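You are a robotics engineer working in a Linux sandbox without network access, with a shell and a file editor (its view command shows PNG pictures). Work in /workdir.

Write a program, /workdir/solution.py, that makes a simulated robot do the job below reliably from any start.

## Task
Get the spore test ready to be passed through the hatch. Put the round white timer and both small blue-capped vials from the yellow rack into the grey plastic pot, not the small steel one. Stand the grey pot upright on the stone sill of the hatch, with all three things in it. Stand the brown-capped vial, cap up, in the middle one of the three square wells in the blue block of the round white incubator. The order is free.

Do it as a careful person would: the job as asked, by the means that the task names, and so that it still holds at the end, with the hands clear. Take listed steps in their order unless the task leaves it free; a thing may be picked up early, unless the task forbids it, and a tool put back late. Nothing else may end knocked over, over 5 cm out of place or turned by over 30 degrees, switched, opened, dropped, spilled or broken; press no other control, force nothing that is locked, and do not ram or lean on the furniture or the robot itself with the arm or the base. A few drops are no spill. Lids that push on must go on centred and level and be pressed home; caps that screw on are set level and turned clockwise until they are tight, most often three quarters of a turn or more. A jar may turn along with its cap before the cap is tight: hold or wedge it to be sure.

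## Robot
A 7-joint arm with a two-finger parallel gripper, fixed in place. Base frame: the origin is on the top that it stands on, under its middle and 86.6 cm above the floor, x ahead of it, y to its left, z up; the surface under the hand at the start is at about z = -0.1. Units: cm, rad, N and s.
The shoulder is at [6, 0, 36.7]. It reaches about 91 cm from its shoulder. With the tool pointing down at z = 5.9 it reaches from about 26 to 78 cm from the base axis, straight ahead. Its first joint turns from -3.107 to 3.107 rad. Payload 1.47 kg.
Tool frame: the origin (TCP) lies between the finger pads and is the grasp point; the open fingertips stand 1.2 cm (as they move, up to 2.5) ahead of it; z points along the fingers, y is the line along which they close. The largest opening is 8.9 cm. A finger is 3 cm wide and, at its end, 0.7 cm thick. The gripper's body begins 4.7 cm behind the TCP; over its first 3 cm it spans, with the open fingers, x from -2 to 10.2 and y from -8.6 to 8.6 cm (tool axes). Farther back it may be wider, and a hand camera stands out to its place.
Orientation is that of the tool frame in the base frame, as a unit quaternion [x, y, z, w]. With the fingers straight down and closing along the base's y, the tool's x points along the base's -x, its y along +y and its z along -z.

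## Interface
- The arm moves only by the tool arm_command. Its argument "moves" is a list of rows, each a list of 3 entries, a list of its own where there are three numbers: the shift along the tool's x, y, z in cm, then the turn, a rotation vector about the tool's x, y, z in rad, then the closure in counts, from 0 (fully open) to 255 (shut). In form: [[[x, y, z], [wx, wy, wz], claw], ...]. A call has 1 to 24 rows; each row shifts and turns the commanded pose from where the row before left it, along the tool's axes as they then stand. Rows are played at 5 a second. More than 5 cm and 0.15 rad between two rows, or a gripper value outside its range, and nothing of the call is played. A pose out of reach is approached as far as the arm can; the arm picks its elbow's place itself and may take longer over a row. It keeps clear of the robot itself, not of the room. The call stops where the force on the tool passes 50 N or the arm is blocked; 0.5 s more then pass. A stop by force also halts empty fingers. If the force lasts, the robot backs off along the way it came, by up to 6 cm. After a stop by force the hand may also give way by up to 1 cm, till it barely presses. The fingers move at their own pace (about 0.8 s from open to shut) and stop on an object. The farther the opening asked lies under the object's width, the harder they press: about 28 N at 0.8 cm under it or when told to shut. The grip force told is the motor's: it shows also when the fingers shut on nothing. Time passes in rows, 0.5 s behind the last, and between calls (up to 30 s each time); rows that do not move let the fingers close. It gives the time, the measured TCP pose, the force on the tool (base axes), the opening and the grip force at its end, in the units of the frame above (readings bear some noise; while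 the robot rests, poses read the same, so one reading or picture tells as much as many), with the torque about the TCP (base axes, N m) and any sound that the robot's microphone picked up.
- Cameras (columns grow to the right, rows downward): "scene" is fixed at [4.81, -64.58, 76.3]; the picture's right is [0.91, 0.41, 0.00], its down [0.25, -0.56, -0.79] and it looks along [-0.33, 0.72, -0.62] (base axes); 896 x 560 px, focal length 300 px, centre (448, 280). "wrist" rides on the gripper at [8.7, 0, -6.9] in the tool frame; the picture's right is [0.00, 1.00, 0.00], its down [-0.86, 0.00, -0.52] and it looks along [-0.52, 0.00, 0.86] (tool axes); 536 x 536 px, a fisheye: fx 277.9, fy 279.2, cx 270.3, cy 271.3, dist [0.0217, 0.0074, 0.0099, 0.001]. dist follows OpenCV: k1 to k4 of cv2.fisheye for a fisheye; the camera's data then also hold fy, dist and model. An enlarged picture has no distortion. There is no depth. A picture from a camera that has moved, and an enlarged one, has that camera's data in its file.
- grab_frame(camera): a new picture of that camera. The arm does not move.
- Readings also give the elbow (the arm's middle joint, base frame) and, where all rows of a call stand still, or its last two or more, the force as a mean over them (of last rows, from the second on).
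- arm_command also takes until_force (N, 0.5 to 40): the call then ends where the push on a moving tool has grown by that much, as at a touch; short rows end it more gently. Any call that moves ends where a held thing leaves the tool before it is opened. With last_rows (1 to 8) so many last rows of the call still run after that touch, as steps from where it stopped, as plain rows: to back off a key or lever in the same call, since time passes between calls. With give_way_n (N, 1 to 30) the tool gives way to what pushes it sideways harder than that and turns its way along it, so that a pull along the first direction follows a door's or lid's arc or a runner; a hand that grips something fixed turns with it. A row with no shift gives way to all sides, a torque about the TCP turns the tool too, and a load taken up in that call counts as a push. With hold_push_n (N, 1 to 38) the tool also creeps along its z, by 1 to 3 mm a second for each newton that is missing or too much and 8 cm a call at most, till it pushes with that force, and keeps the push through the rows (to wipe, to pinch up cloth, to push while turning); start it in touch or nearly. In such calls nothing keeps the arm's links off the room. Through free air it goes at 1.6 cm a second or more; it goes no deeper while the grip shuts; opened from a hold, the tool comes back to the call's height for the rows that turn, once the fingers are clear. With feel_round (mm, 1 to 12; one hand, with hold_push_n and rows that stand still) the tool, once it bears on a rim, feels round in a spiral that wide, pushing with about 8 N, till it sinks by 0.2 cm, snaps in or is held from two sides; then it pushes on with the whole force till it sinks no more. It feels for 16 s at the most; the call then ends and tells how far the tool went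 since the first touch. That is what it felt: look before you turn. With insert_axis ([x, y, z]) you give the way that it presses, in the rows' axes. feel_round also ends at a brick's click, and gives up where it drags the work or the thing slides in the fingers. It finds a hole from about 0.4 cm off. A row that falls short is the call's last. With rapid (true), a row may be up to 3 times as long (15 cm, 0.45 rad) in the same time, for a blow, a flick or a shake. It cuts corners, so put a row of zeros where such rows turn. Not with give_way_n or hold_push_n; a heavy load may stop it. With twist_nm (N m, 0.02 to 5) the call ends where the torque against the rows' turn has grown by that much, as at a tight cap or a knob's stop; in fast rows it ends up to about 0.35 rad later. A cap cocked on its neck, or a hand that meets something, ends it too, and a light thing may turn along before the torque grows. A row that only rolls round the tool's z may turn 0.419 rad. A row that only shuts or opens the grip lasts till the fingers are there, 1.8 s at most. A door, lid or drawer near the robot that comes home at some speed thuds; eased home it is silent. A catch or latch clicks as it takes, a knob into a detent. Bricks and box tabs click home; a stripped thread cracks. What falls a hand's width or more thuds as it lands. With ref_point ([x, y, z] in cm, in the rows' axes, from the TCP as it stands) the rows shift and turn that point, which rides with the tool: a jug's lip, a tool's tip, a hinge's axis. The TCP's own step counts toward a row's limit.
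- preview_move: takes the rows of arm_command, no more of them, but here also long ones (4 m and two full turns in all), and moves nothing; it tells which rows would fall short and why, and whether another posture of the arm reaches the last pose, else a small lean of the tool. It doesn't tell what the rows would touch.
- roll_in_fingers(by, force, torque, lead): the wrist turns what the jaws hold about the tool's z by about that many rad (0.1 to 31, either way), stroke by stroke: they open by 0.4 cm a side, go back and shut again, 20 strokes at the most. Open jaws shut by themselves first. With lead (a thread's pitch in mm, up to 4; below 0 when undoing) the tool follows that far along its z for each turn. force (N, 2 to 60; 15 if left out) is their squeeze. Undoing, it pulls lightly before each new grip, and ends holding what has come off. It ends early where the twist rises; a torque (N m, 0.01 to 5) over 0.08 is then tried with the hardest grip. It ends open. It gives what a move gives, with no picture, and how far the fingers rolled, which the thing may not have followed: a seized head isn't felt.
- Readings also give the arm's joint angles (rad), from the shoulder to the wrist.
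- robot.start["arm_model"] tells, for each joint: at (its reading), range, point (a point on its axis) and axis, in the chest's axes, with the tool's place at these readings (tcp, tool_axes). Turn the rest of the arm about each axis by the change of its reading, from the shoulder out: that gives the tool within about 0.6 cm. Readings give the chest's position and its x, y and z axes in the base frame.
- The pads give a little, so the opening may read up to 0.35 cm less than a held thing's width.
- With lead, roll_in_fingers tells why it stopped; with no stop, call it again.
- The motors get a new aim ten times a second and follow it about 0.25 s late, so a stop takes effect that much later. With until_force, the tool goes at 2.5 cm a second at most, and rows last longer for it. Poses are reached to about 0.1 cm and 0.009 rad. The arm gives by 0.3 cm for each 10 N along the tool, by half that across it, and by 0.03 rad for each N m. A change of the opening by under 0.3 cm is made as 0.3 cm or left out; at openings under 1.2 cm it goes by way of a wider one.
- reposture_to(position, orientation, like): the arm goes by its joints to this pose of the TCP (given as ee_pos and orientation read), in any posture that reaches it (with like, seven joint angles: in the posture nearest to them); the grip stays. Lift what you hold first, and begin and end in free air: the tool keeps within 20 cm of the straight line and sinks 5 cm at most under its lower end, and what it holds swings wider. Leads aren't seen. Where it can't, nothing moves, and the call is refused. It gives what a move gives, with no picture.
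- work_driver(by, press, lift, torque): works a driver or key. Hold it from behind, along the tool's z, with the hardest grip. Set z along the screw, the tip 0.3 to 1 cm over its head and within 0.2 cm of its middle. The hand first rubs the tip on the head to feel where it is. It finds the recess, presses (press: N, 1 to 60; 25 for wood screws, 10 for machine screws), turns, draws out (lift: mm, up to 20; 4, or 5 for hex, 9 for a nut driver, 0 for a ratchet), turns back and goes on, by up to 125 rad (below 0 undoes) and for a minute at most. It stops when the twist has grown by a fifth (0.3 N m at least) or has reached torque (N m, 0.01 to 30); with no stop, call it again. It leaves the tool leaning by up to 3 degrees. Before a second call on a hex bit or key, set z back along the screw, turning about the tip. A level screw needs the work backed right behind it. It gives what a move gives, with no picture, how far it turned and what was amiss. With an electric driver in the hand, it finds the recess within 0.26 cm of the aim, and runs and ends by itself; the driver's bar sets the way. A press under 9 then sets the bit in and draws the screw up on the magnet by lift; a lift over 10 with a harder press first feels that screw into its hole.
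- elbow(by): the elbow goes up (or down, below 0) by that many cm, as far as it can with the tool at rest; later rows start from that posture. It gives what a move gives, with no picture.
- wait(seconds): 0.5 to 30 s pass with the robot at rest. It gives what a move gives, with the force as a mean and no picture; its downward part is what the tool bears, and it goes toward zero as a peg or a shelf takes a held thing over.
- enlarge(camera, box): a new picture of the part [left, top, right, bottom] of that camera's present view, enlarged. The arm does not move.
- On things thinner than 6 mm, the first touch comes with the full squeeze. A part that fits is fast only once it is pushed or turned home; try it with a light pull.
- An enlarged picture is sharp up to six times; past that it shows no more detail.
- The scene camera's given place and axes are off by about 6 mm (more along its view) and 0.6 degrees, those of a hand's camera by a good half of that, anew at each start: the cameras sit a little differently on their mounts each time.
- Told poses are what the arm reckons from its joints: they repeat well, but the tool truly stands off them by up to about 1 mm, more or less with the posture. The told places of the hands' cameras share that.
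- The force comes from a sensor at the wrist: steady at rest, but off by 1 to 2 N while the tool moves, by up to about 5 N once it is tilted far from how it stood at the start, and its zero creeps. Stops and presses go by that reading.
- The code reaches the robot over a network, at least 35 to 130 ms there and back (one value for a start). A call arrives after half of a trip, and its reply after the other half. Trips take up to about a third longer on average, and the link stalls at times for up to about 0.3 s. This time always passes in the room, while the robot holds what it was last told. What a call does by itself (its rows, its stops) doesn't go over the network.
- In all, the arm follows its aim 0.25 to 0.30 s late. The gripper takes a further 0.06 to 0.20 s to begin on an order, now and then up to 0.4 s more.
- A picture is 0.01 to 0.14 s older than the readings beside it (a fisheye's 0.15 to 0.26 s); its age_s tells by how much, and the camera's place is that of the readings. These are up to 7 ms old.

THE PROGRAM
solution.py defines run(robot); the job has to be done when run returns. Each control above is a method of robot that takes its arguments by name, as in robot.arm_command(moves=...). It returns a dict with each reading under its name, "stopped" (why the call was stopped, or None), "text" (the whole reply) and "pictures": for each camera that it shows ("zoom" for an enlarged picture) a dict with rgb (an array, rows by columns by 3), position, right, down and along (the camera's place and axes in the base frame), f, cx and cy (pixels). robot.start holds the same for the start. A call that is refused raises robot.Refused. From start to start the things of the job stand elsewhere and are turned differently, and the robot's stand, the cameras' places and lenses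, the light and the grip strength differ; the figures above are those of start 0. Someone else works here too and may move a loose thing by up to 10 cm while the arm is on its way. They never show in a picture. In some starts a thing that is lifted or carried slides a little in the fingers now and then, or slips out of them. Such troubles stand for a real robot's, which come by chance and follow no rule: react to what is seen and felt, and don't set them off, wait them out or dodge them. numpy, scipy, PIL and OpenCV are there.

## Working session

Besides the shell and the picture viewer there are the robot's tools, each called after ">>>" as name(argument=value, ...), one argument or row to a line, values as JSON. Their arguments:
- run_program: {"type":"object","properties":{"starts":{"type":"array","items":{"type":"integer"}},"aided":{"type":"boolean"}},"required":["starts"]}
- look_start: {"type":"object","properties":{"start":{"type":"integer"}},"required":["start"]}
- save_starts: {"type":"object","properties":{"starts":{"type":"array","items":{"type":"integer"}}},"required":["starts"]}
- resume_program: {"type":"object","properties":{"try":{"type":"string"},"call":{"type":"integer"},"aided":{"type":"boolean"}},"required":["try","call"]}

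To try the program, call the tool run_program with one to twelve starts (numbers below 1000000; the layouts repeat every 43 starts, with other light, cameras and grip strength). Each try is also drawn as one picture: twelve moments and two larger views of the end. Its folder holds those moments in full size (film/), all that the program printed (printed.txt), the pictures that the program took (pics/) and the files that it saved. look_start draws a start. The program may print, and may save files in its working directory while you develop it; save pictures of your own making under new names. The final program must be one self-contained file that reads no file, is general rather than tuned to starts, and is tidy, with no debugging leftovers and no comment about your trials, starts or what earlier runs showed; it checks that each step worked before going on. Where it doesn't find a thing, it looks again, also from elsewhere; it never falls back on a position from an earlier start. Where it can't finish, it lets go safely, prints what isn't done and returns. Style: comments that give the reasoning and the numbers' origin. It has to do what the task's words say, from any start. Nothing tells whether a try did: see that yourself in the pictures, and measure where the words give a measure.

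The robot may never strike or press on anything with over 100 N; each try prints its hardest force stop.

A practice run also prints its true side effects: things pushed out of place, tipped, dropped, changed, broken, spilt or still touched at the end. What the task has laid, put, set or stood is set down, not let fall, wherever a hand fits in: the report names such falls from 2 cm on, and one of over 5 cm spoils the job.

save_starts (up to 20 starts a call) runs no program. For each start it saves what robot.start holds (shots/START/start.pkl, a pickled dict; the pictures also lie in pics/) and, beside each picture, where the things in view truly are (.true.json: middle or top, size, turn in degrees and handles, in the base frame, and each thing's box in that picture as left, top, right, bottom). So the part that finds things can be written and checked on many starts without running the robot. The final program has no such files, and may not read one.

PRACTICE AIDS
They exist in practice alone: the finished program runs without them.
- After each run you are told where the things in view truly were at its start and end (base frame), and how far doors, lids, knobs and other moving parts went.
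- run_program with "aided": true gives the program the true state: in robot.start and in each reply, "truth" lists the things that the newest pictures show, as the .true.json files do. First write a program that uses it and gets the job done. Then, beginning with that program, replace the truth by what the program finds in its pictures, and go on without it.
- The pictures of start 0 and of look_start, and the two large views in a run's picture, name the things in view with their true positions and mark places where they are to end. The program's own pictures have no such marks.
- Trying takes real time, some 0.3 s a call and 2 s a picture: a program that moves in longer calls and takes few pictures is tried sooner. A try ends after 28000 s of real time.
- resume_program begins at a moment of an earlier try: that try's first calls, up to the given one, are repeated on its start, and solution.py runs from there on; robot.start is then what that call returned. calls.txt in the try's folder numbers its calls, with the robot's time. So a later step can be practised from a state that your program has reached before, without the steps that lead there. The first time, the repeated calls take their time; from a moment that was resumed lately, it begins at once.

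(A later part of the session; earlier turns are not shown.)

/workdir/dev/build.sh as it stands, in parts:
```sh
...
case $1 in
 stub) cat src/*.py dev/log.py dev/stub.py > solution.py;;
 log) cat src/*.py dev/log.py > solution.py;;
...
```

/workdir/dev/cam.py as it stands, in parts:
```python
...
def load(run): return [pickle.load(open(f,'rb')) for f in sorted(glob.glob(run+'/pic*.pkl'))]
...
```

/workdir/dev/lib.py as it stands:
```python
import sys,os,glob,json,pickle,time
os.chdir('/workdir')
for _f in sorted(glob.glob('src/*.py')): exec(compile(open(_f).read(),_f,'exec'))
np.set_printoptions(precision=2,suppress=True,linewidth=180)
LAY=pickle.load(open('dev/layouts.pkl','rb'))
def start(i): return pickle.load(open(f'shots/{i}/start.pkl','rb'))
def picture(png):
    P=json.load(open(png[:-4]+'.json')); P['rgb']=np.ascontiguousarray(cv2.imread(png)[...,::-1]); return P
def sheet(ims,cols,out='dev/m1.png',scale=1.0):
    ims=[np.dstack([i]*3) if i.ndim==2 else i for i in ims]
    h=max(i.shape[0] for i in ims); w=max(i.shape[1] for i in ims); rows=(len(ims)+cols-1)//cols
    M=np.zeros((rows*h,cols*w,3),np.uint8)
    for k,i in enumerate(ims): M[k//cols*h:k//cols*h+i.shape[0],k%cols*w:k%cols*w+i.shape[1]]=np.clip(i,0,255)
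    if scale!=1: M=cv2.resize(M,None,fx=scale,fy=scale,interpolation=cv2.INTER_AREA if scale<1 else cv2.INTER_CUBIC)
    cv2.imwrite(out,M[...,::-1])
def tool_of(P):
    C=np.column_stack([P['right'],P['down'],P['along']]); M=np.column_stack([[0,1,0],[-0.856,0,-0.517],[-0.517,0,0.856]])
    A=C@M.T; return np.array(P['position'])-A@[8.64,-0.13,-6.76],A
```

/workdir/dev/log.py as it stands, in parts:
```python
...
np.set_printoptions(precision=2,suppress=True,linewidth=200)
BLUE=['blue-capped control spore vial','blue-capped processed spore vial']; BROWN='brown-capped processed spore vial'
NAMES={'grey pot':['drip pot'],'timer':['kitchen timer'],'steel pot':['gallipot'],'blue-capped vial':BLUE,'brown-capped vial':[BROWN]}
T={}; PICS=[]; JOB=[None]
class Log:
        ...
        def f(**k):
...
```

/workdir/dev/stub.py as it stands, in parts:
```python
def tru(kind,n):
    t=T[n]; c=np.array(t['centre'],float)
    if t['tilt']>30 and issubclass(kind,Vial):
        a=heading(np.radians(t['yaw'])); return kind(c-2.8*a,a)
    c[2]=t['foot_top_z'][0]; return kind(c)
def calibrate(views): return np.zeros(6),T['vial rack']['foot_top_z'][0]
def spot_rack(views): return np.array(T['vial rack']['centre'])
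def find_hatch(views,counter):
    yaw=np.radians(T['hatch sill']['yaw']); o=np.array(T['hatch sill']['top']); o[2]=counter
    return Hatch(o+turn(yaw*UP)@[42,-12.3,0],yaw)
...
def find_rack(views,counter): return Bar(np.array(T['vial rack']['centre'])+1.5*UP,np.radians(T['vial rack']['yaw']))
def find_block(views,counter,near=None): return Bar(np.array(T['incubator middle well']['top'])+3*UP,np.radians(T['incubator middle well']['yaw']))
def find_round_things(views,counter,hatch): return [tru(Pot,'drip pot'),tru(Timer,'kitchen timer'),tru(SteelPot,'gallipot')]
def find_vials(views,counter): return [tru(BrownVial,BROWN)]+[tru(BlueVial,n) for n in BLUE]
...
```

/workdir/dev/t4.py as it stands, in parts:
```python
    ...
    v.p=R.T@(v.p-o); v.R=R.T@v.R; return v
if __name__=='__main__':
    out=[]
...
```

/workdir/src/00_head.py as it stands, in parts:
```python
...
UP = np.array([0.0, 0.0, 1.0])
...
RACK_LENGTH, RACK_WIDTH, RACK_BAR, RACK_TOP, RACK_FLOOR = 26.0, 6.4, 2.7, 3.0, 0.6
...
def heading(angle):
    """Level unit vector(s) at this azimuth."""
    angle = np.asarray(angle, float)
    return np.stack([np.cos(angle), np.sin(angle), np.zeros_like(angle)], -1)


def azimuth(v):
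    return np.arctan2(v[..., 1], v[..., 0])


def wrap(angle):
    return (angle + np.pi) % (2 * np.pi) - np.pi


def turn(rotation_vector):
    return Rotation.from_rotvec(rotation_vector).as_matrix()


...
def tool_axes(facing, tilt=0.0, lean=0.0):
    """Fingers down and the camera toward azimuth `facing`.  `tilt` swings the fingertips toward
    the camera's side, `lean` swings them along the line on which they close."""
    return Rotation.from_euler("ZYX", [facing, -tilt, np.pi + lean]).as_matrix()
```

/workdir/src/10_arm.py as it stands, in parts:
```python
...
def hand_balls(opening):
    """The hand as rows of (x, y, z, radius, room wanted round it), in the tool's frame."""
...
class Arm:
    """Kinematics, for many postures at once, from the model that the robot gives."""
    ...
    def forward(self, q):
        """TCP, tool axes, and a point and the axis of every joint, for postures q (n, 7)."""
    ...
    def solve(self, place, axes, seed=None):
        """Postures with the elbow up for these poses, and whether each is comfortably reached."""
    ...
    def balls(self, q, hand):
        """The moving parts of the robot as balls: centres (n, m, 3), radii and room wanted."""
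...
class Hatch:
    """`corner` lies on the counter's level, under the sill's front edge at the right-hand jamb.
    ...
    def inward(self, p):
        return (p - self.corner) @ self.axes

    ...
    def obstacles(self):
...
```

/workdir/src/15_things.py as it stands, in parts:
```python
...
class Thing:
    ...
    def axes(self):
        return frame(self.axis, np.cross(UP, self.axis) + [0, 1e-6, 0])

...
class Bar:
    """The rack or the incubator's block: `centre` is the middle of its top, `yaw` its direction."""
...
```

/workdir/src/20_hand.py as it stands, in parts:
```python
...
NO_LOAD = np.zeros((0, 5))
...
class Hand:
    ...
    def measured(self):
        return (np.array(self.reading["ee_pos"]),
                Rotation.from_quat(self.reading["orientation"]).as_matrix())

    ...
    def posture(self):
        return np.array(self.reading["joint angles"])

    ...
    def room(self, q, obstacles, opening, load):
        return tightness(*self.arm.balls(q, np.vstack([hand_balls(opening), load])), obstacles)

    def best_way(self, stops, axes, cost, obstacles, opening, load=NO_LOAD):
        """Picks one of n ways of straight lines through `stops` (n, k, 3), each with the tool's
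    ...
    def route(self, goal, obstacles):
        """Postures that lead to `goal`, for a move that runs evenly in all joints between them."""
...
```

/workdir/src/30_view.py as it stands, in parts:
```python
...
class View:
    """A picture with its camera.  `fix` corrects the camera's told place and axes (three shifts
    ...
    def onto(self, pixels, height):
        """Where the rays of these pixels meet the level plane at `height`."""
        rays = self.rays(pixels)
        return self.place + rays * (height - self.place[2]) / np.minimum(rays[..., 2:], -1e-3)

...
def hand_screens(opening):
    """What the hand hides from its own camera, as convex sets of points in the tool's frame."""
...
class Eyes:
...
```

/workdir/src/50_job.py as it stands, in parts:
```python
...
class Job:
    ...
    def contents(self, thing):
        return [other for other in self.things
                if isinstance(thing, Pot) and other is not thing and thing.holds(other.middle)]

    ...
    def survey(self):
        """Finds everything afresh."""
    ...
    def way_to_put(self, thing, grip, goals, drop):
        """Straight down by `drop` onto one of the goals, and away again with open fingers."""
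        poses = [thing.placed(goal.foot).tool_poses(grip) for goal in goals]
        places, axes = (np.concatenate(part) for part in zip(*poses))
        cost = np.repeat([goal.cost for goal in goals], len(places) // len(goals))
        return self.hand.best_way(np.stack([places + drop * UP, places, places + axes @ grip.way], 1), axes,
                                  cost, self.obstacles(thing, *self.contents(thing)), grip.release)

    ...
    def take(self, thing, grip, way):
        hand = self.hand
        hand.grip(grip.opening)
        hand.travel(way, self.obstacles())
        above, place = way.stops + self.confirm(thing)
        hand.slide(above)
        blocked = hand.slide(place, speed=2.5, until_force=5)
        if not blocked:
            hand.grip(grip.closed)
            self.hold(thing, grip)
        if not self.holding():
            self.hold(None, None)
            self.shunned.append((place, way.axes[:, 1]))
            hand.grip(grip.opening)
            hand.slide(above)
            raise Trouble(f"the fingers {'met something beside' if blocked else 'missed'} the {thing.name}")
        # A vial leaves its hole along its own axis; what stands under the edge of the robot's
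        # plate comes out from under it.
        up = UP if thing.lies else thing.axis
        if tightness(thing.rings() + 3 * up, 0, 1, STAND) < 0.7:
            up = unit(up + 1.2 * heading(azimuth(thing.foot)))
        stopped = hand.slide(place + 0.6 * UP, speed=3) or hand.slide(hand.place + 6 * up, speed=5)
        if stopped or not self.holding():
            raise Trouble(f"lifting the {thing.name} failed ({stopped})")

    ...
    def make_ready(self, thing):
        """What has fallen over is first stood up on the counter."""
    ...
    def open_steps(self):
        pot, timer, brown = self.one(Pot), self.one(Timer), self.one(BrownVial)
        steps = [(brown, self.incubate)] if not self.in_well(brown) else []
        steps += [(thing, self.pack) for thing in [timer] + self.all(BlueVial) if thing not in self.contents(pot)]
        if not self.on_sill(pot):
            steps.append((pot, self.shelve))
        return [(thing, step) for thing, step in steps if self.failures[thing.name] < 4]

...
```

```bash
cd /workdir; cat > dev/fake.py <<'E'
exec(open('/workdir/dev/lib.py').read())
import copy
BLUE=['blue-capped control spore vial','blue-capped processed spore vial']; BROWN='brown-capped processed spore vial'
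NAMES={'grey pot':['drip pot'],'timer':['kitchen timer'],'steel pot':['gallipot'],'blue-capped vial':BLUE,'brown-capped vial':[BROWN]}
T={}; JOB=[None]
exec(open('dev/stub.py').read())
def room_of(L):
    s=np.array(L['hatch sill']['top']); w=np.array(L['incubator middle well']['top'])
    return np.arctan2(*(w-s)[1::-1])-np.arctan2(-34,75)
def refit(thing,views): return thing
def fit_vial(v,vial,c): return vial
def fit_held(*a): return None
Eyes.snap=lambda s,*a:None; Eyes.zoom=lambda s,*a:None
class Fake:
    class Refused(Exception): pass
    def __init__(s,st):
        s.start=st; s.arm=Arm(st); s.q=np.array(st['joint angles']); s.op=8.88; s.minroom=9; s.swings=0
    def rep(s,stopped=None):
        p,A,_,_=s.arm.forward(s.q[None]); return {'ee_pos':p[0],'orientation':Rotation.from_matrix(A[0]).as_quat(),'opening':s.op,'joint angles':s.q,'stopped':stopped}
    def wait(s,seconds): return s.rep()
    def reposture_to(s,position,orientation,like):
        q=s.q+np.linspace(0,1,30)[:,None]*(np.array(like)-s.q); s.swings+=1
        if JOB[0].hatch is None:
            c,r,w=s.arm.balls(q,hand_balls(8.8)); s.minroom=min(s.minroom,(np.min([o(c) for o in s.H.obstacles()],0)-r)[3:].min())
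        s.q=np.array(like); return s.rep()
    def arm_command(s,moves,**k):
        p,A,_,_=s.arm.forward(s.q[None]); p,A=p[0],A[0]; J=JOB[0]
        for d,w,c in moves: p=p+A@d; A=A@turn(w)
        o=8.88*(1-c/255)
        s.op=o if o>1.3 else (s.w if s.op>1.3 else s.op)
        stop=None
        if 'until_force' in k and J.held and np.linalg.norm(d)<0.125 and np.linalg.norm(np.sum([m[0] for m in moves],0))>1.7 and len(moves)<17: p=p+1.2*UP; stop='touch'
        q,ok=s.arm.solve(p[None],A[None],s.q[None]); s.q=q[0]
        return s.rep(stop)
def setup(i):
    T.clear(); T.update(copy.deepcopy(LAY[i%43])); a=room_of(T); T['hatch sill']['yaw']=np.degrees(a)
    st=start(i); R=Fake(st); J=JOB[0]=Job(R); z=T['vial rack']['foot_top_z'][0]
    o=np.array(T['hatch sill']['top']); o[2]=z; R.H=Hatch(o+turn(a*UP)@[42,-12.3,0],a)
    cg=J.choose_grip; J.notes=[]
    def choose(thing,goals,drop):
        g,w=cg(thing,goals,drop); R.w=np.mean(thing.width); p=J.way_to_put(thing,g,goals,drop)
        rm=J.hand.room(J.hand.arm.solve(p.stops[1][None],p.axes[None],p.posture[None])[0],J.obstacles(thing,*J.contents(thing)),g.release,NO_LOAD)[0]
        J.notes.append('%s t%.1f %.2f/%.2f(%.2f)'%(thing.name[:5],np.arctan2(g.axis[0],-g.axis[2]),w.merit,p.merit,rm)); return g,w
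    J.choose_grip=choose
    return R,J
if __name__=='__main__':
    for i in map(int,sys.argv[1:]):
        t=time.time(); R,J=setup(i)
        try:
            J.survey()
            for th,step in J.open_steps(): J.make_ready(th); step(th)
        except Trouble as e: J.notes.append('TROUBLE '+str(e))
        print(i,'wall %.0f'%R.minroom,'sw',R.swings,'%.0fs'%(time.time()-t),' | '.join(J.notes),flush=True)
E
python dev/fake.py 0 1 2
```

```text
0 wall 9 sw 27 6s brown t0.7 0.95/0.93(1.00) | timer t0.0 0.97/0.68(0.71) | blue- t0.0 0.97/0.27(0.31) | blue- t0.0 0.98/0.27(0.31) | grey  t0.0 0.93/0.94(1.00)
1 wall 9 sw 29 6s brown t0.7 0.95/0.92(1.00) | timer t0.0 0.97/0.67(0.70) | blue- t0.6 0.98/0.02(0.26) | blue- t-0.3 0.96/0.10(0.16) | grey  t0.0 0.91/0.93(1.00)Traceback (most recent call last):
  File "/workdir/dev/fake.py", line 50, in <module>
    J.survey()
    ~~~~~~~~^^
  File "src/50_job.py", line 115, in survey
    self.things = find_round_things(views, self.counter, self.hatch)
                  ~~~~~~~~~~~~~~~~~^^^^^^^^^^^^^^^^^^^^^^^^^^^^^^^^^
  File "<string>", line 16, in find_round_things
  File "<string>", line 3, in tru
KeyError: 'gallipot'
```

```bash
cd /workdir; sed -i "s/def find_round_things(views,counter,hatch): return .*/def find_round_things(views,counter,hatch): return [tru(k,n) for k,n in ((Pot,'drip pot'),(Timer,'kitchen timer'),(SteelPot,'gallipot')) if n in T]/" dev/stub.py; sed -i 's/s.minroom=9;/s.minroom=99;/' dev/fake.py; export OMP_NUM_THREADS=1 OPENBLAS_NUM_THREADS=1; (python dev/fake.py $(seq 0 29) > /tmp/a.txt 2>&1 &  python dev/fake.py $(seq 30 59) > /tmp/b.txt 2>&1; wait); cat /tmp/a.txt /tmp/b.txt | sed 's/brown t/B/; s/timer t/T/; s/blue- t/b/g; s/grey  t/P/' | cut -c1-190
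```

```text
0 wall 17 sw 27 6s B0.7 0.95/0.93(1.00) | T0.0 0.97/0.68(0.71) | b0.0 0.97/0.27(0.31) | b0.0 0.98/0.27(0.31) | P0.0 0.93/0.94(1.00)
1 wall 17 sw 29 6s B0.7 0.95/0.92(1.00) | T0.0 0.97/0.67(0.70) | b0.6 0.98/0.02(0.26) | b-0.3 0.96/0.10(0.16) | P0.0 0.91/0.93(1.00)
2 wall 1 sw 27 6s B0.7 0.95/0.93(1.00) | T-0.2 0.96/0.85(0.89) | b0.0 0.97/0.28(0.32) | b-0.3 0.96/0.19(0.27) | P0.0 0.92/0.94(1.00)
3 wall 19 sw 29 6s B0.7 0.96/0.92(1.00) | T-0.2 0.95/0.86(0.90) | b0.0 0.97/0.28(0.32) | b0.0 0.96/0.27(0.32) | P0.0 0.94/0.93(1.00)
4 wall 21 sw 27 6s B0.7 0.93/0.89(1.00) | T0.0 0.96/0.67(0.71) | b0.6 0.96/0.32(0.35) | b0.0 0.99/0.27(0.31) | P0.0 0.92/0.95(1.00)
5 wall 19 sw 29 6s B0.7 0.97/0.91(1.00) | T0.0 0.97/0.67(0.71) | b0.0 0.97/0.26(0.30) | b0.0 0.96/0.25(0.30) | P0.0 0.91/0.94(1.00)
6 wall 22 sw 28 6s B0.7 0.98/0.91(1.00) | T-0.2 0.95/0.85(0.88) | b0.0 0.97/0.29(0.32) | b0.0 0.97/0.28(0.32) | P0.0 0.94/0.94(1.00)
7 wall 16 sw 27 7s B0.7 0.95/0.90(1.00) | T-0.2 0.95/0.86(0.90) | b0.0 0.97/0.29(0.32) | b0.0 0.97/0.28(0.32) | P0.0 0.94/0.94(1.00)
8 wall 17 sw 29 6s B0.7 0.98/0.94(1.00) | T0.0 0.96/0.68(0.71) | b0.0 0.96/0.27(0.31) | b0.0 0.96/0.26(0.31) | P0.0 0.93/0.94(1.00)
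9 wall 4 sw 27 6s B0.7 0.95/0.92(1.00) | T-0.2 0.96/0.85(0.89) | b0.0 0.98/0.28(0.32) | b0.0 0.99/0.27(0.32) | P0.0 0.93/0.94(1.00)
10 wall 26 sw 28 5s B0.7 0.95/0.93(1.00) | T-0.2 0.96/0.86(0.90) | b0.0 0.98/0.29(0.32) | b0.0 0.99/0.28(0.32) | P0.0 0.94/0.94(1.00)
Traceback (most recent call last):
  File "/workdir/dev/fake.py", line 48, in <module>
    t=time.time(); R,J=setup(i)
                       ~~~~~^^^
  File "/workdir/dev/fake.py", line 37, in setup
    st=start(i); R=Fake(st); J=JOB[0]=Job(R); z=T['vial rack']['foot_top_z'][0]
                                                ~^^^^^^^^^^^^^
KeyError: 'vial rack'
30 wall 13 sw 29 7s B0.7 0.93/0.88(1.00) | T0.0 0.95/0.67(0.71) | b0.0 0.97/0.27(0.31) | b0.0 0.97/0.26(0.31) | P0.0 0.93/0.94(1.00)
Traceback (most recent call last):
  File "/workdir/dev/fake.py", line 48, in <module>
    t=time.time(); R,J=setup(i)
                       ~~~~~^^^
  File "/workdir/dev/fake.py", line 37, in setup
    st=start(i); R=Fake(st); J=JOB[0]=Job(R); z=T['vial rack']['foot_top_z'][0]
                                                ~^^^^^^^^^^^^^
KeyError: 'vial rack'
```

```bash
cd /workdir; python - <<'E'
import pickle,numpy as np
L=pickle.load(open('dev/layouts.pkl','rb'))
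need=['vial rack','drip pot','kitchen timer','gallipot','blue-capped control spore vial','blue-capped processed spore vial','brown-capped processed spore vial','incubator middle well','hatch sill']
for i,T in L.items():
    m=[n for n in need if n not in T]
    if m: print(i,m)
E
```

```text
2 ['gallipot']
3 ['gallipot']
9 ['gallipot']
10 ['gallipot']
11 ['vial rack']
12 ['gallipot']
13 ['gallipot']
17 ['gallipot']
19 ['vial rack', 'gallipot']
20 ['gallipot']
23 ['gallipot']
24 ['gallipot']
25 ['gallipot']
26 ['vial rack', 'gallipot']
27 ['vial rack']
28 ['vial rack', 'gallipot']
31 ['vial rack']
33 ['gallipot']
34 ['vial rack', 'gallipot']
36 ['gallipot']
37 ['vial rack', 'gallipot']
40 ['vial rack']
41 ['gallipot']
```

```bash
cd /workdir; cat > dev/t7.py <<'E'
exec(open('/workdir/dev/lib.py').read())
ims=[]
for i in (11,19,26,27,28,31,34,37):
    s=start(i); a=s['pictures']['scene']['rgb']; b=s['pictures']['wrist']['rgb']
    ims.append(np.hstack([a[:536],b]))
sheet(ims,2,scale=0.62)
E
python dev/t7.py
```

```text
(no output)
```

View /workdir/dev/m1.png

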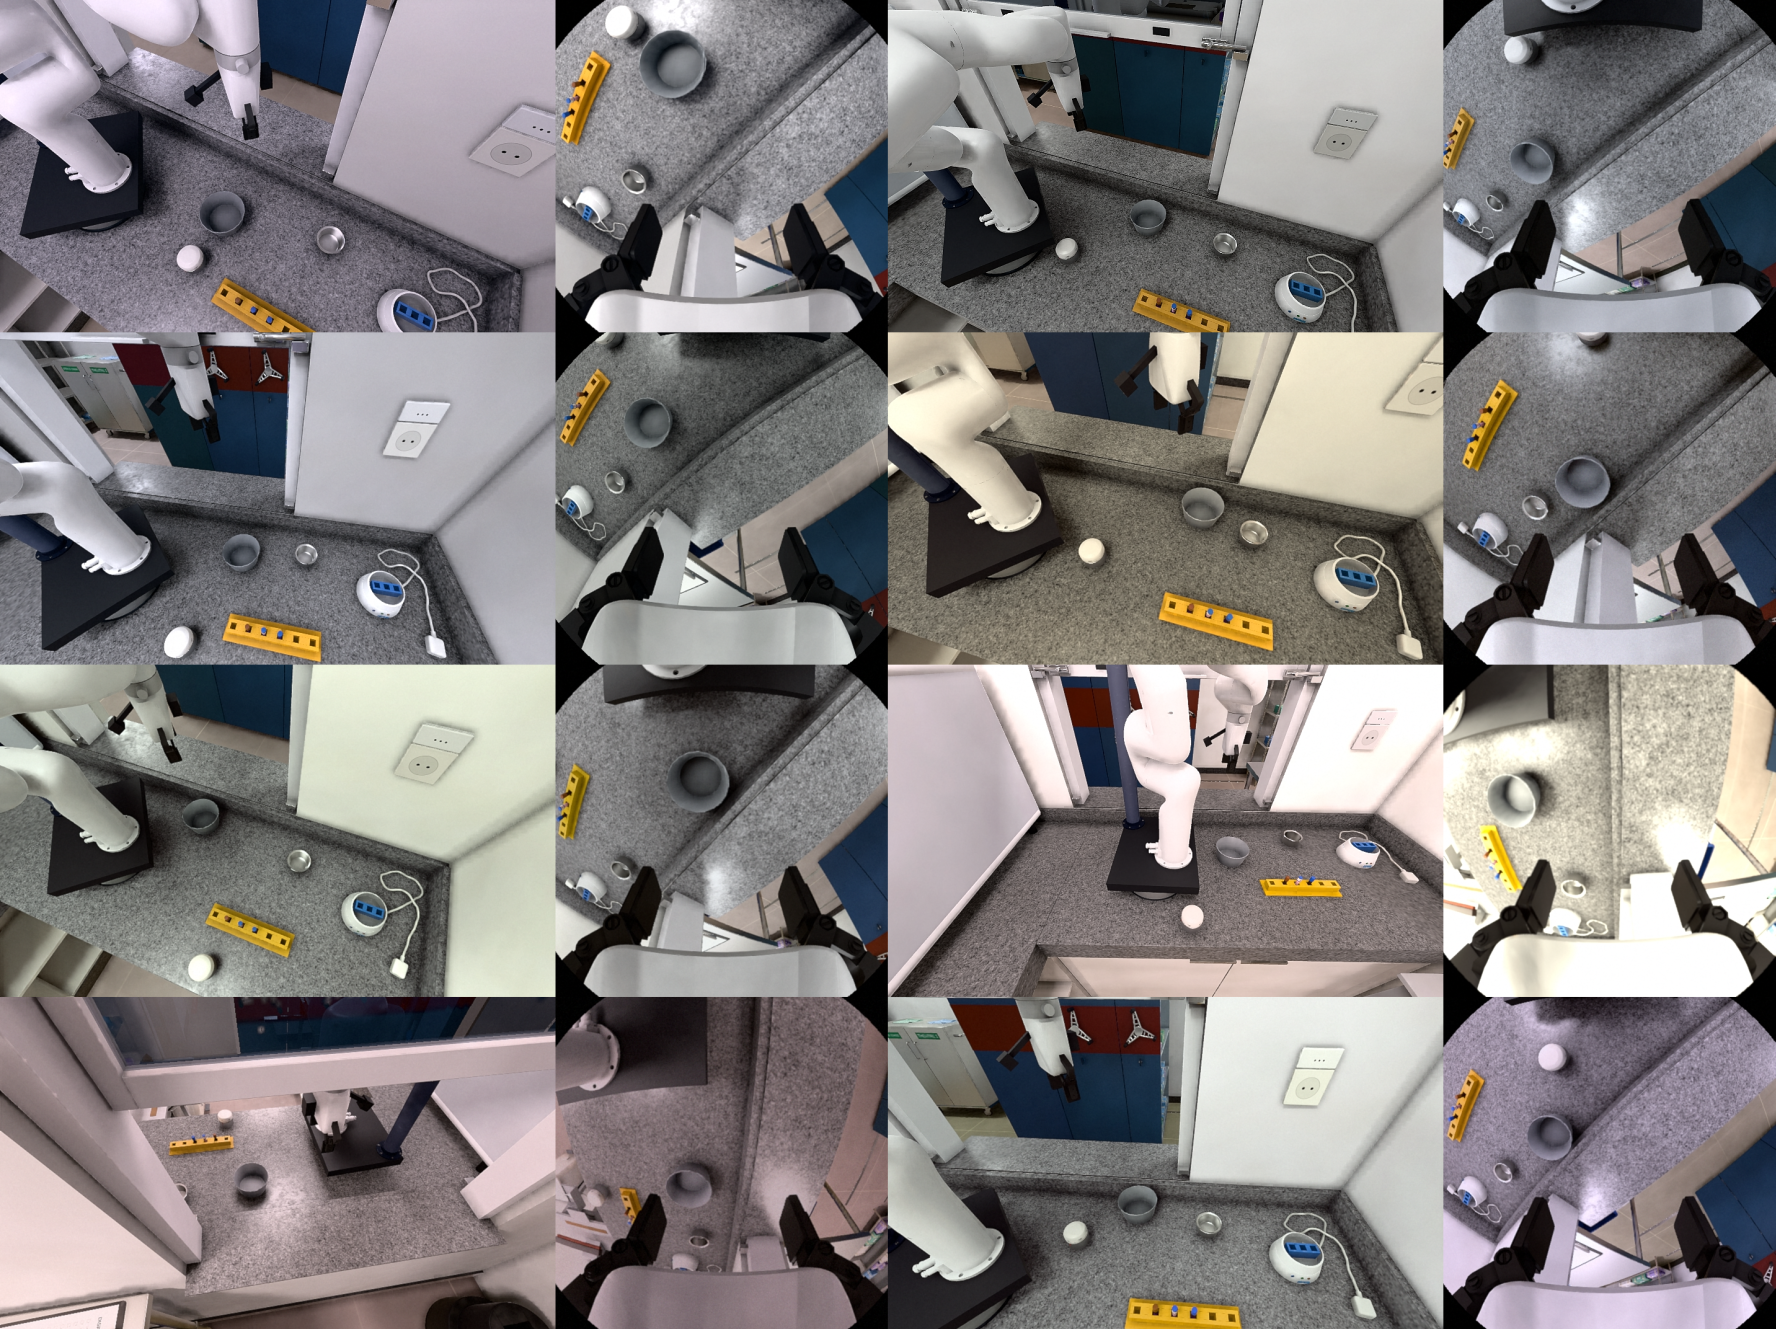

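```bash
cd /workdir; python - <<'E'
import pickle,numpy as np
L=pickle.load(open('dev/layouts.pkl','rb'))
for i,T in L.items():
    if 'vial rack' not in T:
        a=np.array(T['blue-capped control spore vial']['centre']); b=np.array(T['blue-capped processed spore vial']['centre']); c=np.array(T['brown-capped processed spore vial']['centre'])
        z=T['drip pot']['foot_top_z'][0]; m=(a+b)/2; m[2]=z+1.5
        T['vial rack']={'name':'vial rack','centre':list(m),'yaw':float(np.degrees(np.arctan2(*(b-c)[1::-1]))),'tilt':0,'foot_top_z':[z,z+3]}
pickle.dump(L,open('dev/layouts.pkl','wb'))
s=open('dev/fake.py').read()
s=s.replace("s.minroom=min(s.minroom,(np.min([o(c) for o in s.H.obstacles()],0)-r)[3:].min())","g=(np.min([o(c) for o in s.H.obstacles()],0)-r).min(1); s.gaps.append('%.0f/%.0f'%(g[0],g.min()) if not s.gaps else '%.0f'%g.min())").replace("s.minroom=99;","s.gaps=[];").replace("'wall %.0f'%R.minroom","','.join(R.gaps)")
open('dev/fake.py','w').write(s)
E
export OMP_NUM_THREADS=1 OPENBLAS_NUM_THREADS=1; (python dev/fake.py $(seq 0 21) > /tmp/a.txt 2>&1 &  python dev/fake.py $(seq 22 45) > /tmp/b.txt 2>&1; wait); cat /tmp/a.txt /tmp/b.txt | sed 's/brown t/B/; s/timer t/T/; s/blue- t/b/g; s/grey  t/P/; s/0\.9[0-9]/+/g; s/(1.00)//g' | cut -c1-190
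```

```text
0 16/16,26,26,29,29 sw 27 6s B0.7 +/+ | T0.0 +/0.68(0.71) | b0.0 +/0.27(0.31) | b0.0 +/0.27(0.31) | P0.0 +/+
1 20/17,17,18,19,19 sw 29 6s B0.7 +/+ | T0.0 +/0.67(0.70) | b0.6 +/0.02(0.26) | b-0.3 +/0.10(0.16) | P0.0 +/+
2 -3/-3,21,21,22,22 sw 27 6s B0.7 +/+ | T-0.2 +/0.85(0.89) | b0.0 +/0.28(0.32) | b-0.3 +/0.19(0.27) | P0.0 +/+
3 20/19,19,20,21,21 sw 29 6s B0.7 +/+ | T-0.2 +/0.86(+) | b0.0 +/0.28(0.32) | b0.0 +/0.27(0.32) | P0.0 +/+
4 22/21,21,21,22,22 sw 27 6s B0.7 +/0.89 | T0.0 +/0.67(0.71) | b0.6 +/0.32(0.35) | b0.0 +/0.27(0.31) | P0.0 +/+
5 25/19,19,20,21,21 sw 29 6s B0.7 +/+ | T0.0 +/0.67(0.71) | b0.0 +/0.26(0.30) | b0.0 +/0.25(0.30) | P0.0 +/+
6 21/21,24,24,25,25 sw 28 6s B0.7 +/+ | T-0.2 +/0.85(0.88) | b0.0 +/0.29(0.32) | b0.0 +/0.28(0.32) | P0.0 +/+
7 17/16,16,17,18,18 sw 27 7s B0.7 +/+ | T-0.2 +/0.86(+) | b0.0 +/0.29(0.32) | b0.0 +/0.28(0.32) | P0.0 +/+
8 16/16,17,18,19,19 sw 29 6s B0.7 +/+ | T0.0 +/0.68(0.71) | b0.0 +/0.27(0.31) | b0.0 +/0.26(0.31) | P0.0 +/+
9 2/2,26,26,27,27 sw 27 5s B0.7 +/+ | T-0.2 +/0.85(0.89) | b0.0 +/0.28(0.32) | b0.0 +/0.27(0.32) | P0.0 +/+
10 25/25,26,26,28,28 sw 28 5s B0.7 +/+ | T-0.2 +/0.86(+) | b0.0 +/0.29(0.32) | b0.0 +/0.28(0.32) | P0.0 +/+
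11 4/4,18,19,20,20 sw 30 6s B0.7 +/+ | T0.0 +/0.67(0.71) | b0.0 +/0.26(0.30) | b0.0 +/0.26(0.30) | P0.0 +/+
12 20/20,22,23,24,24 sw 27 6s B0.7 +/+ | T0.0 +/0.68(0.71) | b0.0 +/0.27(0.31) | b0.0 +/0.27(0.31) | P0.0 +/+
13 24/9,-0,20,20,20,21,21 sw 29 7s B0.7 +/+ | T-0.2 +/0.85(+) | b0.0 +/0.29(0.32) | b0.0 +/0.27(0.32) | P0.0 +/+
14 14/14,22,22,23,23 sw 27 6s B0.7 +/+ | T-0.3 +/0.47(0.52) | b0.0 +/0.28(0.32) | b0.0 +/0.27(0.32) | P0.0 +/+
15 16/16,26,26,28,28 sw 27 6s B0.7 +/+ | T-0.2 +/0.86(+) | b0.0 +/0.28(0.32) | b0.0 +/0.28(0.32) | P0.0 +/+
16 22/22,27,27,30,30 sw 27 6s B0.7 +/+ | T0.0 +/0.68(0.71) | b0.0 +/0.27(0.31) | b0.0 +/0.28(0.31) | P0.0 +/+
17 24/24,24,24,25,25 sw 29 7s B0.7 +/+ | T-0.2 +/0.85(0.88) | b0.0 +/0.29(0.32) | b0.0 +/0.27(0.32) | P0.0 +/+
18 16/16,27,26,29,29 sw 27 6s B0.7 +/+ | T-0.2 +/0.85(0.87) | b0.0 +/0.28(0.32) | b0.0 +/0.27(0.32) | P0.0 +/+
19 4/3,4,21,22,23,23 sw 29 5s B0.8 +/+ | T-0.2 +/0.85(+) | b0.0 +/0.28(0.32) | b0.0 +/0.27(0.32) | P0.0 +/+
20 27/23,23,23,24,24 sw 28 6s B0.7 +/+ | T-0.2 +/0.85(0.89) | b0.0 +/0.27(0.32) | b0.0 +/0.28(0.32) | P0.0 +/+
21 8/-2,26,26,26,26 sw 30 6s B0.7 +/+ | T-0.3 +/0.49(0.52) | b0.0 +/0.28(0.32) | b0.0 +/0.28(0.32) | P0.0 +/+
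22 6/6,20,21,22,22 sw 27 6s B0.7 +/+ | T0.0 +/0.68(0.71) | b0.6 +/0.32(0.35) | b0.0 +/0.26(0.31) | P0.0 +/+
23 22/17,17,18,19,19 sw 31 7s B0.7 +/+ | T0.0 +/0.67(0.70) | b0.0 +/0.28(0.32) | b0.0 +/0.27(0.32) | P0.0 +/+
24 16/16,18,18,20,20 sw 28 6s B0.7 +/0.89 | T0.0 +/0.67(0.71) | b0.0 +/0.24(0.28) | b0.0 +/0.24(0.29) | P0.0 +/+
25 32/27,26,26,28,28 sw 27 6s B0.7 +/+ | T-0.2 +/0.86(+) | b0.0 +/0.28(0.32) | b0.0 +/0.28(0.32) | P0.0 +/+
26 -2/-2,17,18,19,19 sw 27 6s B0.7 +/+ | T0.0 +/0.68(0.71) | b0.0 +/0.26(0.30) | b0.0 +/0.27(0.30) | P0.0 +/+
27 6/6,17,18,19,19 sw 31 7s B0.7 +/+ | T-0.2 +/0.86(+) | b0.0 +/0.26(0.32) | b0.0 +/0.14(0.22) | P0.0 +/+
28 3/2,4,17,18,19,19 sw 29 5s B0.7 +/0.89 | T0.0 +/0.66(0.70) | b-0.3 +/0.04(0.06) | b0.3 +/-0.00(0.14) | P0.0 +/+
29 6/-5,21,22,23,23 sw 27 6s B0.7 +/+ | T-0.2 +/0.86(+) | b0.0 +/0.28(0.32) | b0.0 +/0.27(0.32) | P0.0 +/+
30 11/11,23,23,24,24 sw 29 7s B0.7 +/0.88 | T0.0 +/0.67(0.71) | b0.0 +/0.27(0.31) | b0.0 +/0.26(0.31) | P0.0 +/+
31 -2/-2,23,23,24,24 sw 27 5s B0.7 +/+ | T-0.2 +/0.85(+) | b0.0 +/0.27(0.32) | b0.0 +/0.28(0.32) | P0.0 +/+
32 24/24,26,26,29,29 sw 28 5s B0.7 +/+ | T0.0 +/0.68(0.71) | b0.0 +/0.26(0.31) | b0.0 +/0.26(0.31) | P0.0 +/+
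33 21/21,22,22,23,23 sw 27 6s B0.7 +/+ | T-0.2 +/0.85(0.89) | b0.0 +/0.29(0.32) | b0.0 +/0.28(0.32) | P0.0 +/+
34 4/4,23,23,24,24 sw 29 5s B0.7 +/+ | T0.0 +/0.67(0.71) | b0.0 +/0.26(0.30) | b0.0 +/0.26(0.30) | P0.0 +/+
35 16/16,19,20,21,21 sw 27 6s B0.7 +/+ | T-0.2 +/0.86(0.89) | b0.0 +/0.28(0.32) | b0.0 +/0.28(0.32) | P0.0 +/+
36 27/24,24,25,25,25 sw 28 6s B0.7 +/+ | T-0.2 +/0.85(+) | b0.0 +/0.28(0.32) | b0.0 +/0.27(0.32) | P0.0 +/+
37 -1/-1,21,22,23,23 sw 28 5s B0.7 +/0.89 | T-0.2 +/0.79(+) | b0.0 +/0.25(0.32) | b0.0 +/0.24(0.31) | P0.0 0.89/+
38 26/26,26,26,27,27 sw 28 6s B0.7 +/+ | T-0.3 +/0.48(0.52) | b0.0 +/0.27(0.32) | b0.0 +/0.28(0.32) | P0.0 +/+
39 27/27,26,26,28,28 sw 27 7s B0.7 +/+ | T-0.2 +/0.86(0.89) | b0.0 +/0.28(0.32) | b0.0 +/0.28(0.32) | P0.0 +/+
40 3/3,19,20,21,21 sw 27 5s B0.7 +/0.89 | T-0.2 +/0.84(0.89) | b0.0 +/0.28(0.32) | b0.0 +/0.27(0.32) | P0.0 +/+
41 24/21,21,22,23,23 sw 27 5s B0.7 +/+ | T0.0 +/0.67(0.71) | b0.0 +/0.27(0.30) | b0.0 +/0.27(0.31) | P0.0 +/+
42 14/13,13,14,15,15 sw 27 6s B0.7 +/+ | T-0.2 +/0.86(+) | b0.0 +/0.29(0.32) | b0.0 +/0.28(0.32) | P0.0 +/0.86
43 30/28,26,26,29,29 sw 27 6s B0.7 +/+ | T0.0 +/0.68(0.71) | b0.0 +/0.27(0.31) | b0.0 +/0.27(0.31) | P0.0 +/+
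44 6/6,17,18,19,19 sw 29 6s B0.7 +/+ | T0.0 +/0.67(0.70) | b0.6 +/0.02(0.26) | b-0.3 +/0.10(0.16) | P0.0 +/+
45 22/20,21,21,22,22 sw 27 6s B0.7 +/+ | T-0.2 +/0.85(0.89) | b0.0 +/0.28(0.32) | b-0.3 +/0.19(0.27) | P0.0 +/+
```

```bash
cd /workdir; cat > dev/t8.py <<'E'
exec(open('/workdir/dev/fake.py').read().split("if __name__")[0])
for i in (2,13,21,29,19,28,26):
    R,J=setup(i); h=J.hand; b=azimuth(np.array(T['vial rack']['centre'])-h.arm.shoulder)
    place=h.arm.shoulder*[1,1,0]+36*heading(b)+25*UP
    w=h.best_way(place[None,None],tool_axes(b,0.1)[None],np.zeros(1),J.obstacles(),8.88)
    path=np.vstack([h.posture,h.route(w.posture,J.obstacles())]); print(i,'base in hatch',R.H.inward(h.arm.shoulder)); print(path)
    for a,bq in zip(path,path[1:]):
        q=a+np.linspace(0,1,9)[:,None]*(bq-a); c,r,_=h.arm.balls(q,hand_balls(8.88))
        g=np.min([o(c) for o in R.H.obstacles()],0)-r; k=g.argmin(1); n=len(hand_balls(8.88))
        print('  ',[('%.0f'%g[j,k[j]],int(k[j]-n),R.H.inward(c[j,k[j]]).round().astype(int).tolist()) for j in range(0,9)])
E
python dev/t8.py
```

```text
2 base in hatch [-44.63 -30.19  37.61]
[[ 0.64 -0.21  0.06  2.14  0.01  1.21 -2.45]
 [-0.24 -0.33  0.    2.64 -0.    0.73  0.  ]]
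   [('-3', 15, [-15, -1, 63]), ('2', 14, [-13, -5, 56]), ('5', -20, [-3, -4, 40]), ('9', -12, [-1, -9, 38]), ('9', -3, [-7, -9, 39]), ('13', -3, [-3, -15, 38]), ('19', -3, [-1, -22, 36]), ('21', 3, [-49, -25, 67]), ('21', 3, [-48, -25, 67])]
13 base in hatch [-51.61 -29.27  37.11]
[[-1.83 -0.94  1.25  2.25  0.89  1.4   2.16]
 [-0.16 -0.15 -0.    2.35  0.03  0.75  0.94]
 [-0.04 -0.33  0.    2.64  0.    0.73  0.  ]]
   [('2', 0, [-43, -7, 54]), ('2', 0, [-48, -8, 57]), ('4', 0, [-52, -10, 59]), ('7', 3, [-49, -11, 61]), ('9', 3, [-52, -14, 63]), ('13', 3, [-53, -17, 65]), ('16', 3, [-53, -21, 66]), ('19', 3, [-52, -23, 67]), ('21', 3, [-50, -25, 67])]
   [('21', 3, [-50, -25, 67]), ('20', 3, [-50, -25, 67]), ('20', 3, [-51, -25, 67]), ('20', 3, [-52, -25, 67]), ('20', 3, [-52, -24, 67]), ('20', 3, [-53, -24, 67]), ('20', 3, [-54, -24, 67]), ('20', 3, [-55, -24, 67]), ('20', 3, [-55, -24, 67])]
21 base in hatch [-50.71 -34.77  36.8 ]
[[-1.77 -0.95  1.24  2.25  0.89  1.41  2.21]
 [-0.83 -0.33 -0.    2.64  0.    0.73 -0.  ]]
   [('3', 10, [-58, -7, 60]), ('6', 10, [-60, -10, 63]), ('10', 10, [-60, -14, 66]), ('13', 3, [-62, -18, 59]), ('16', 3, [-61, -21, 61]), ('19', 3, [-61, -24, 63]), ('22', 3, [-59, -26, 64]), ('24', 3, [-57, -28, 65]), ('26', 3, [-55, -30, 66])]
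29 base in hatch [-43.56 -30.95  36.8 ]
[[-1.9  -0.93  1.26  2.26  0.9   1.38  2.09]
 [-0.97 -0.33  0.    2.64  0.    0.73  0.  ]]
   [('-1', 10, [-49, -3, 60]), ('2', 10, [-50, -6, 63]), ('6', 10, [-51, -10, 66]), ('9', 3, [-53, -13, 59]), ('12', 3, [-53, -16, 61]), ('15', 3, [-52, -19, 63]), ('17', 3, [-51, -22, 64]), ('19', 3, [-49, -24, 65]), ('21', 3, [-47, -26, 66])]
19 base in hatch [-52.76 -31.01  37.6 ]
[[ 0.96 -0.91 -0.54  2.61 -0.42  1.39 -2.46]
 [-0.12 -0.37  0.    2.38 -0.02  1.08 -1.88]
 [-0.97 -0.33 -0.    2.64 -0.    0.73 -0.  ]]
   [('4', 15, [-41, -8, 61]), ('4', 14, [-40, -8, 56]), ('4', 14, [-38, -7, 57]), ('4', 14, [-37, -7, 57]), ('3', 14, [-35, -7, 57]), ('3', 14, [-33, -6, 57]), ('3', 14, [-31, -6, 57]), ('3', 14, [-28, -6, 56]), ('3', 14, [-26, -6, 55])]
   [('3', 14, [-26, -6, 55]), ('6', 14, [-23, -10, 54]), ('10', 14, [-22, -13, 53]), ('13', 15, [-20, -17, 57]), ('16', 12, [-27, -20, 54]), ('18', -3, [-12, -17, 37]), ('22', 12, [-26, -25, 52]), ('22', 3, [-57, -26, 67]), ('21', 3, [-57, -26, 67])]
28 base in hatch [-44.47 -27.24  36.7 ]
[[ 1.09 -0.97 -0.67  2.67 -0.55  1.36 -2.35]
 [-0.49 -0.26  0.    2.38 -0.04  0.93 -0.91]
 [-0.91 -0.33  0.    2.64  0.    0.73  0.  ]]
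   [('3', 15, [-29, -6, 57]), ('4', 14, [-27, -7, 53]), ('4', 14, [-24, -8, 54]), ('5', 14, [-22, -9, 54]), ('6', 15, [-19, -10, 60]), ('8', 15, [-17, -11, 60]), ('10', 15, [-13, -13, 59]), ('8', -3, [-7, -7, 40]), ('9', -3, [-2, -11, 39])]
   [('9', -3, [-2, -11, 39]), ('12', -3, [0, -14, 38]), ('15', -3, [0, -17, 37]), ('18', -3, [1, -20, 36]), ('18', 3, [-48, -23, 66]), ('18', 3, [-48, -23, 66]), ('18', 3, [-48, -22, 66]), ('18', 3, [-48, -22, 66]), ('17', 3, [-48, -22, 66])]
26 base in hatch [-42.8  -26.84  36.99]
[[ 1.   -0.75 -0.75  2.33 -0.49  1.42 -2.66]
 [-1.13 -0.33  0.    2.64  0.    0.73 -0.  ]]
   [('-2', 15, [-22, -1, 64]), ('1', 13, [-19, -4, 53]), ('4', 13, [-17, -7, 52]), ('7', 14, [-15, -10, 56]), ('10', -12, [-4, -9, 40]), ('10', -3, [-8, -10, 40]), ('15', -3, [-2, -17, 38]), ('19', 3, [-49, -23, 66]), ('17', 3, [-46, -21, 66])]
```

```bash
cd /workdir; cat > dev/t8.py <<'E'
exec(open('/workdir/dev/fake.py').read().split("if __name__")[0])
for i in range(60):
    R,J=setup(i); h=J.hand; b=azimuth(np.array(T['vial rack']['centre'])-h.arm.shoulder)
    place=h.arm.shoulder*[1,1,0]+36*heading(b)+25*UP
    w=h.best_way(place[None,None],tool_axes(b,0.1)[None],np.zeros(1),J.obstacles(),8.88)
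    q=h.posture+np.linspace(0,1,60)[:,None]*(w.posture-h.posture); c,r,want=h.arm.balls(q,hand_balls(8.88)); n=len(hand_balls(8.88))
    G=np.array([o(c)-r for o in J.obstacles()]); k=np.unravel_index((G/want).argmin(),G.shape)
    g=(np.min([o(c) for o in R.H.obstacles()],0)-r).min(1)
    nv=len(h.route(w.posture,J.obstacles()))
    if nv>1 or g.min()<min(g[0],10)-0.5 or (G/want).min()<1: print(i,'legs',nv,'room %.2f'%(G/want).min(),k[:2],k[2]-n,'wall %.1f %.1f'%(g[0],g.min()))
E
python dev/t8.py
```

```text
13 legs 2 room 0.28 (np.int64(4), np.int64(35)) 0 wall 1.8 1.6
19 legs 2 room 0.66 (np.int64(4), np.int64(39)) 0 wall 4.5 4.5
26 legs 1 room 0.93 (np.int64(4), np.int64(38)) 0 wall -2.2 -2.2
28 legs 2 room 0.71 (np.int64(4), np.int64(41)) 0 wall 2.7 2.7
59 legs 2 room 0.10 (np.int64(4), np.int64(34)) 0 wall 9.5 9.5
```

```bash
cd /workdir; cat > dev/t8.py <<'E'
exec(open('/workdir/dev/fake.py').read().split("if __name__")[0])
for i in range(60):
    R,J=setup(i); h=J.hand
    if i>=43: print(i,(h.posture-np.array(start(i-43)['joint angles'])).round(1),end='; ')
    for db in (-0.12,0,0.12):
        b=azimuth(np.array(T['vial rack']['centre'])-h.arm.shoulder)+db
        place=h.arm.shoulder*[1,1,0]+36*heading(b)+25*UP
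        w=h.best_way(place[None,None],tool_axes(b,0.1)[None],np.zeros(1),J.obstacles(),8.88)
        path=np.vstack([h.posture,h.route(w.posture,J.obstacles())])
        q=np.vstack([a+np.linspace(0,1,40)[:,None]*(bq-a) for a,bq in zip(path,path[1:])]); c,r,want=h.arm.balls(q,hand_balls(8.88))
        g=(np.min([o(c) for o in R.H.obstacles()],0)-r).min(1)
        if len(path)>2 or g.min()<min(g[0],10)-0.3: print('\n',i,db,'legs',len(path)-1,'wall %.1f %.1f'%(g[0],g.min()),end='')
E
python dev/t8.py
```

```text
 13 -0.12 legs 2 wall 1.8 1.8
 13 0 legs 2 wall 1.8 1.8
 13 0.12 legs 2 wall 1.8 1.8
 19 -0.12 legs 2 wall 4.5 3.6
 19 0 legs 2 wall 4.5 3.0
 19 0.12 legs 2 wall 4.5 2.1
 26 -0.12 legs 2 wall -2.2 -2.2
 28 -0.12 legs 2 wall 2.7 2.7
 28 0 legs 2 wall 2.7 2.7
 28 0.12 legs 2 wall 2.7 2.743 [-2.   0.3  1.1 -0.1  0.4 -0.2  5.2]; 44 [ 0.2 -0.2  0.5  0.3  0.1 -0.2  0.6]; 45 [-1.2  0.  -0.1  0.1 -0.  -0.1  5. ]; 46 [ 2.3 -0.4 -1.3  0.1 -0.5  0.2 -5. ]; 47 [ 0.6 -0.3 -0.   0.3  0.  -0.   0.6]; 48 [ 0.4 -0.1  0.1 -0.  -0.   0.1  0.5]; 49 [-0.4 -0.3 -0.   0.1  0.   0.2 -0.4]; 50 [-0.5  0.3  0.7  0.3  0.5 -0.3  0.1]; 51 [-0.4 -0.4  0.4  0.3  0.1  0.1 -0. ]; 52 [-2.4  0.1  0.7  0.1  0.4 -0.1  4.4]; 53 [-0.3  0.2 -0.  -0.3 -0.   0.1 -0.3]; 54 [-0.2  0.   0.  -0.1 -0.   0.1 -0.1]; 55 [ 0.1  0.5 -0.1 -0.4 -0.  -0.1 -0. ]; 56 [ 1.7  1.  -1.5 -0.1 -0.9 -0.4  0.6]; 57 [ 2.2  1.  -1.8 -0.  -0.7 -0.5  0.7]; 58 [ 0.9  0.5 -1.1  0.1 -0.8 -0.2  0.1]; 59 [-3.4 -0.4  2.4 -0.1  1.4  0.4  4.7]; 
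 59 -0.12 legs 2 wall 9.5 9.5
 59 0 legs 2 wall 9.5 9.5
 59 0.12 legs 2 wall 9.5 9.5
```

```bash
cd /workdir; cat > src/40_find.py <<'E'


# ---------------------------------------------------------------------------- finding by colour

def painted(view, colour):
    """The pixels of one of the job's colours, by the log ratios of red, green and blue."""
    red, green, blue = cv2.split(cv2.GaussianBlur(view.colour, (0, 0), 0.7))
    warm = red - blue
    found = {"yellow": lambda: (green - blue > 0.55) & (red - green > -0.1) & (red - green < 0.33 * warm),
             "brown": lambda: (warm > 0.3) & (red - green > 0.38 * warm) & (green - blue > -0.05),
             "blue": lambda: (warm < -0.4) & (green - red > -0.25 * warm),
             "purple": lambda: np.minimum(red, blue) - green > 0.1}[colour]()
    return (found & (view.clear > 0)).astype(np.uint8)


def blobs(mask, least):
    """The pixels (column, row) of each patch of at least so many."""
    count, labels, stats, _ = cv2.connectedComponentsWithStats(mask)
    for k in 1 + np.flatnonzero(stats[1:, cv2.CC_STAT_AREA] >= least):
        left, top, width, height = stats[k, :4]
        yield np.argwhere(labels[top:top + height, left:left + width] == k)[:, ::-1] + [left, top]


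def find_rack(views, counter):
    """The yellow patch that, laid onto the counter, comes closest to the rack's size."""
    best, least = None, np.inf
    for view in views:
        for pixels in blobs(cv2.morphologyEx(painted(view, "yellow"), cv2.MORPH_CLOSE, np.ones((3, 3))), 150):
            flat = view.onto(pixels, counter + RACK_FLOOR)
            corners = cv2.boxPoints(cv2.minAreaRect(flat[:, :2].astype(np.float32)))
            short, long = sorted(np.diff(corners[:3], axis=0), key=np.linalg.norm)
            centre = np.r_[corners.mean(0), counter + RACK_TOP]
            misfit = abs(np.linalg.norm(long) - RACK_LENGTH) + 2 * abs(np.linalg.norm(short) - RACK_WIDTH)
            if misfit < min(least, 22) and 20 < np.linalg.norm(centre) < 90:
                best, least = Bar(centre, azimuth(long)), misfit
    return best
E
cat > dev/t9.py <<'E'
exec(open('/workdir/dev/lib.py').read())
E=[]
for i in range(60):
    s=start(i); L=LAY[i%43]; p=np.array(s['ee_pos']); A=Rotation.from_quat(s['orientation']).as_matrix()
    V=[View(s['pictures']['wrist'],screens=[p+x@A.T for x in hand_screens(8.88)]),View(s['pictures']['scene'])]
    sl=np.array(L['hatch sill']['top']); w=np.array(L['incubator middle well']['top']); room=np.arctan2(*(w-sl)[1::-1])-np.arctan2(-34,75)
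    out=[]
    for vs in (V[:1],V[1:],V):
        r=find_rack(vs,0); out.append([np.nan]*2 if r is None else [np.linalg.norm((r.centre-L['vial rack']['centre'])[:2]),np.degrees(wrap(2*(r.yaw-room))/2)])
    E.append(np.r_[np.ravel(out),np.degrees(wrap(np.radians(L['vial rack']['yaw'])-room))])
    if not (E[-1][4]<3 and abs(E[-1][5])<5) or np.isnan(E[-1]).any(): print(i,E[-1])
E=np.array(E); print(np.nanmax(np.abs(E),0))
E
python dev/t9.py
```

```text
[ 8.12 12.95  3.32  2.17  1.35  1.18  0.7 ]
```

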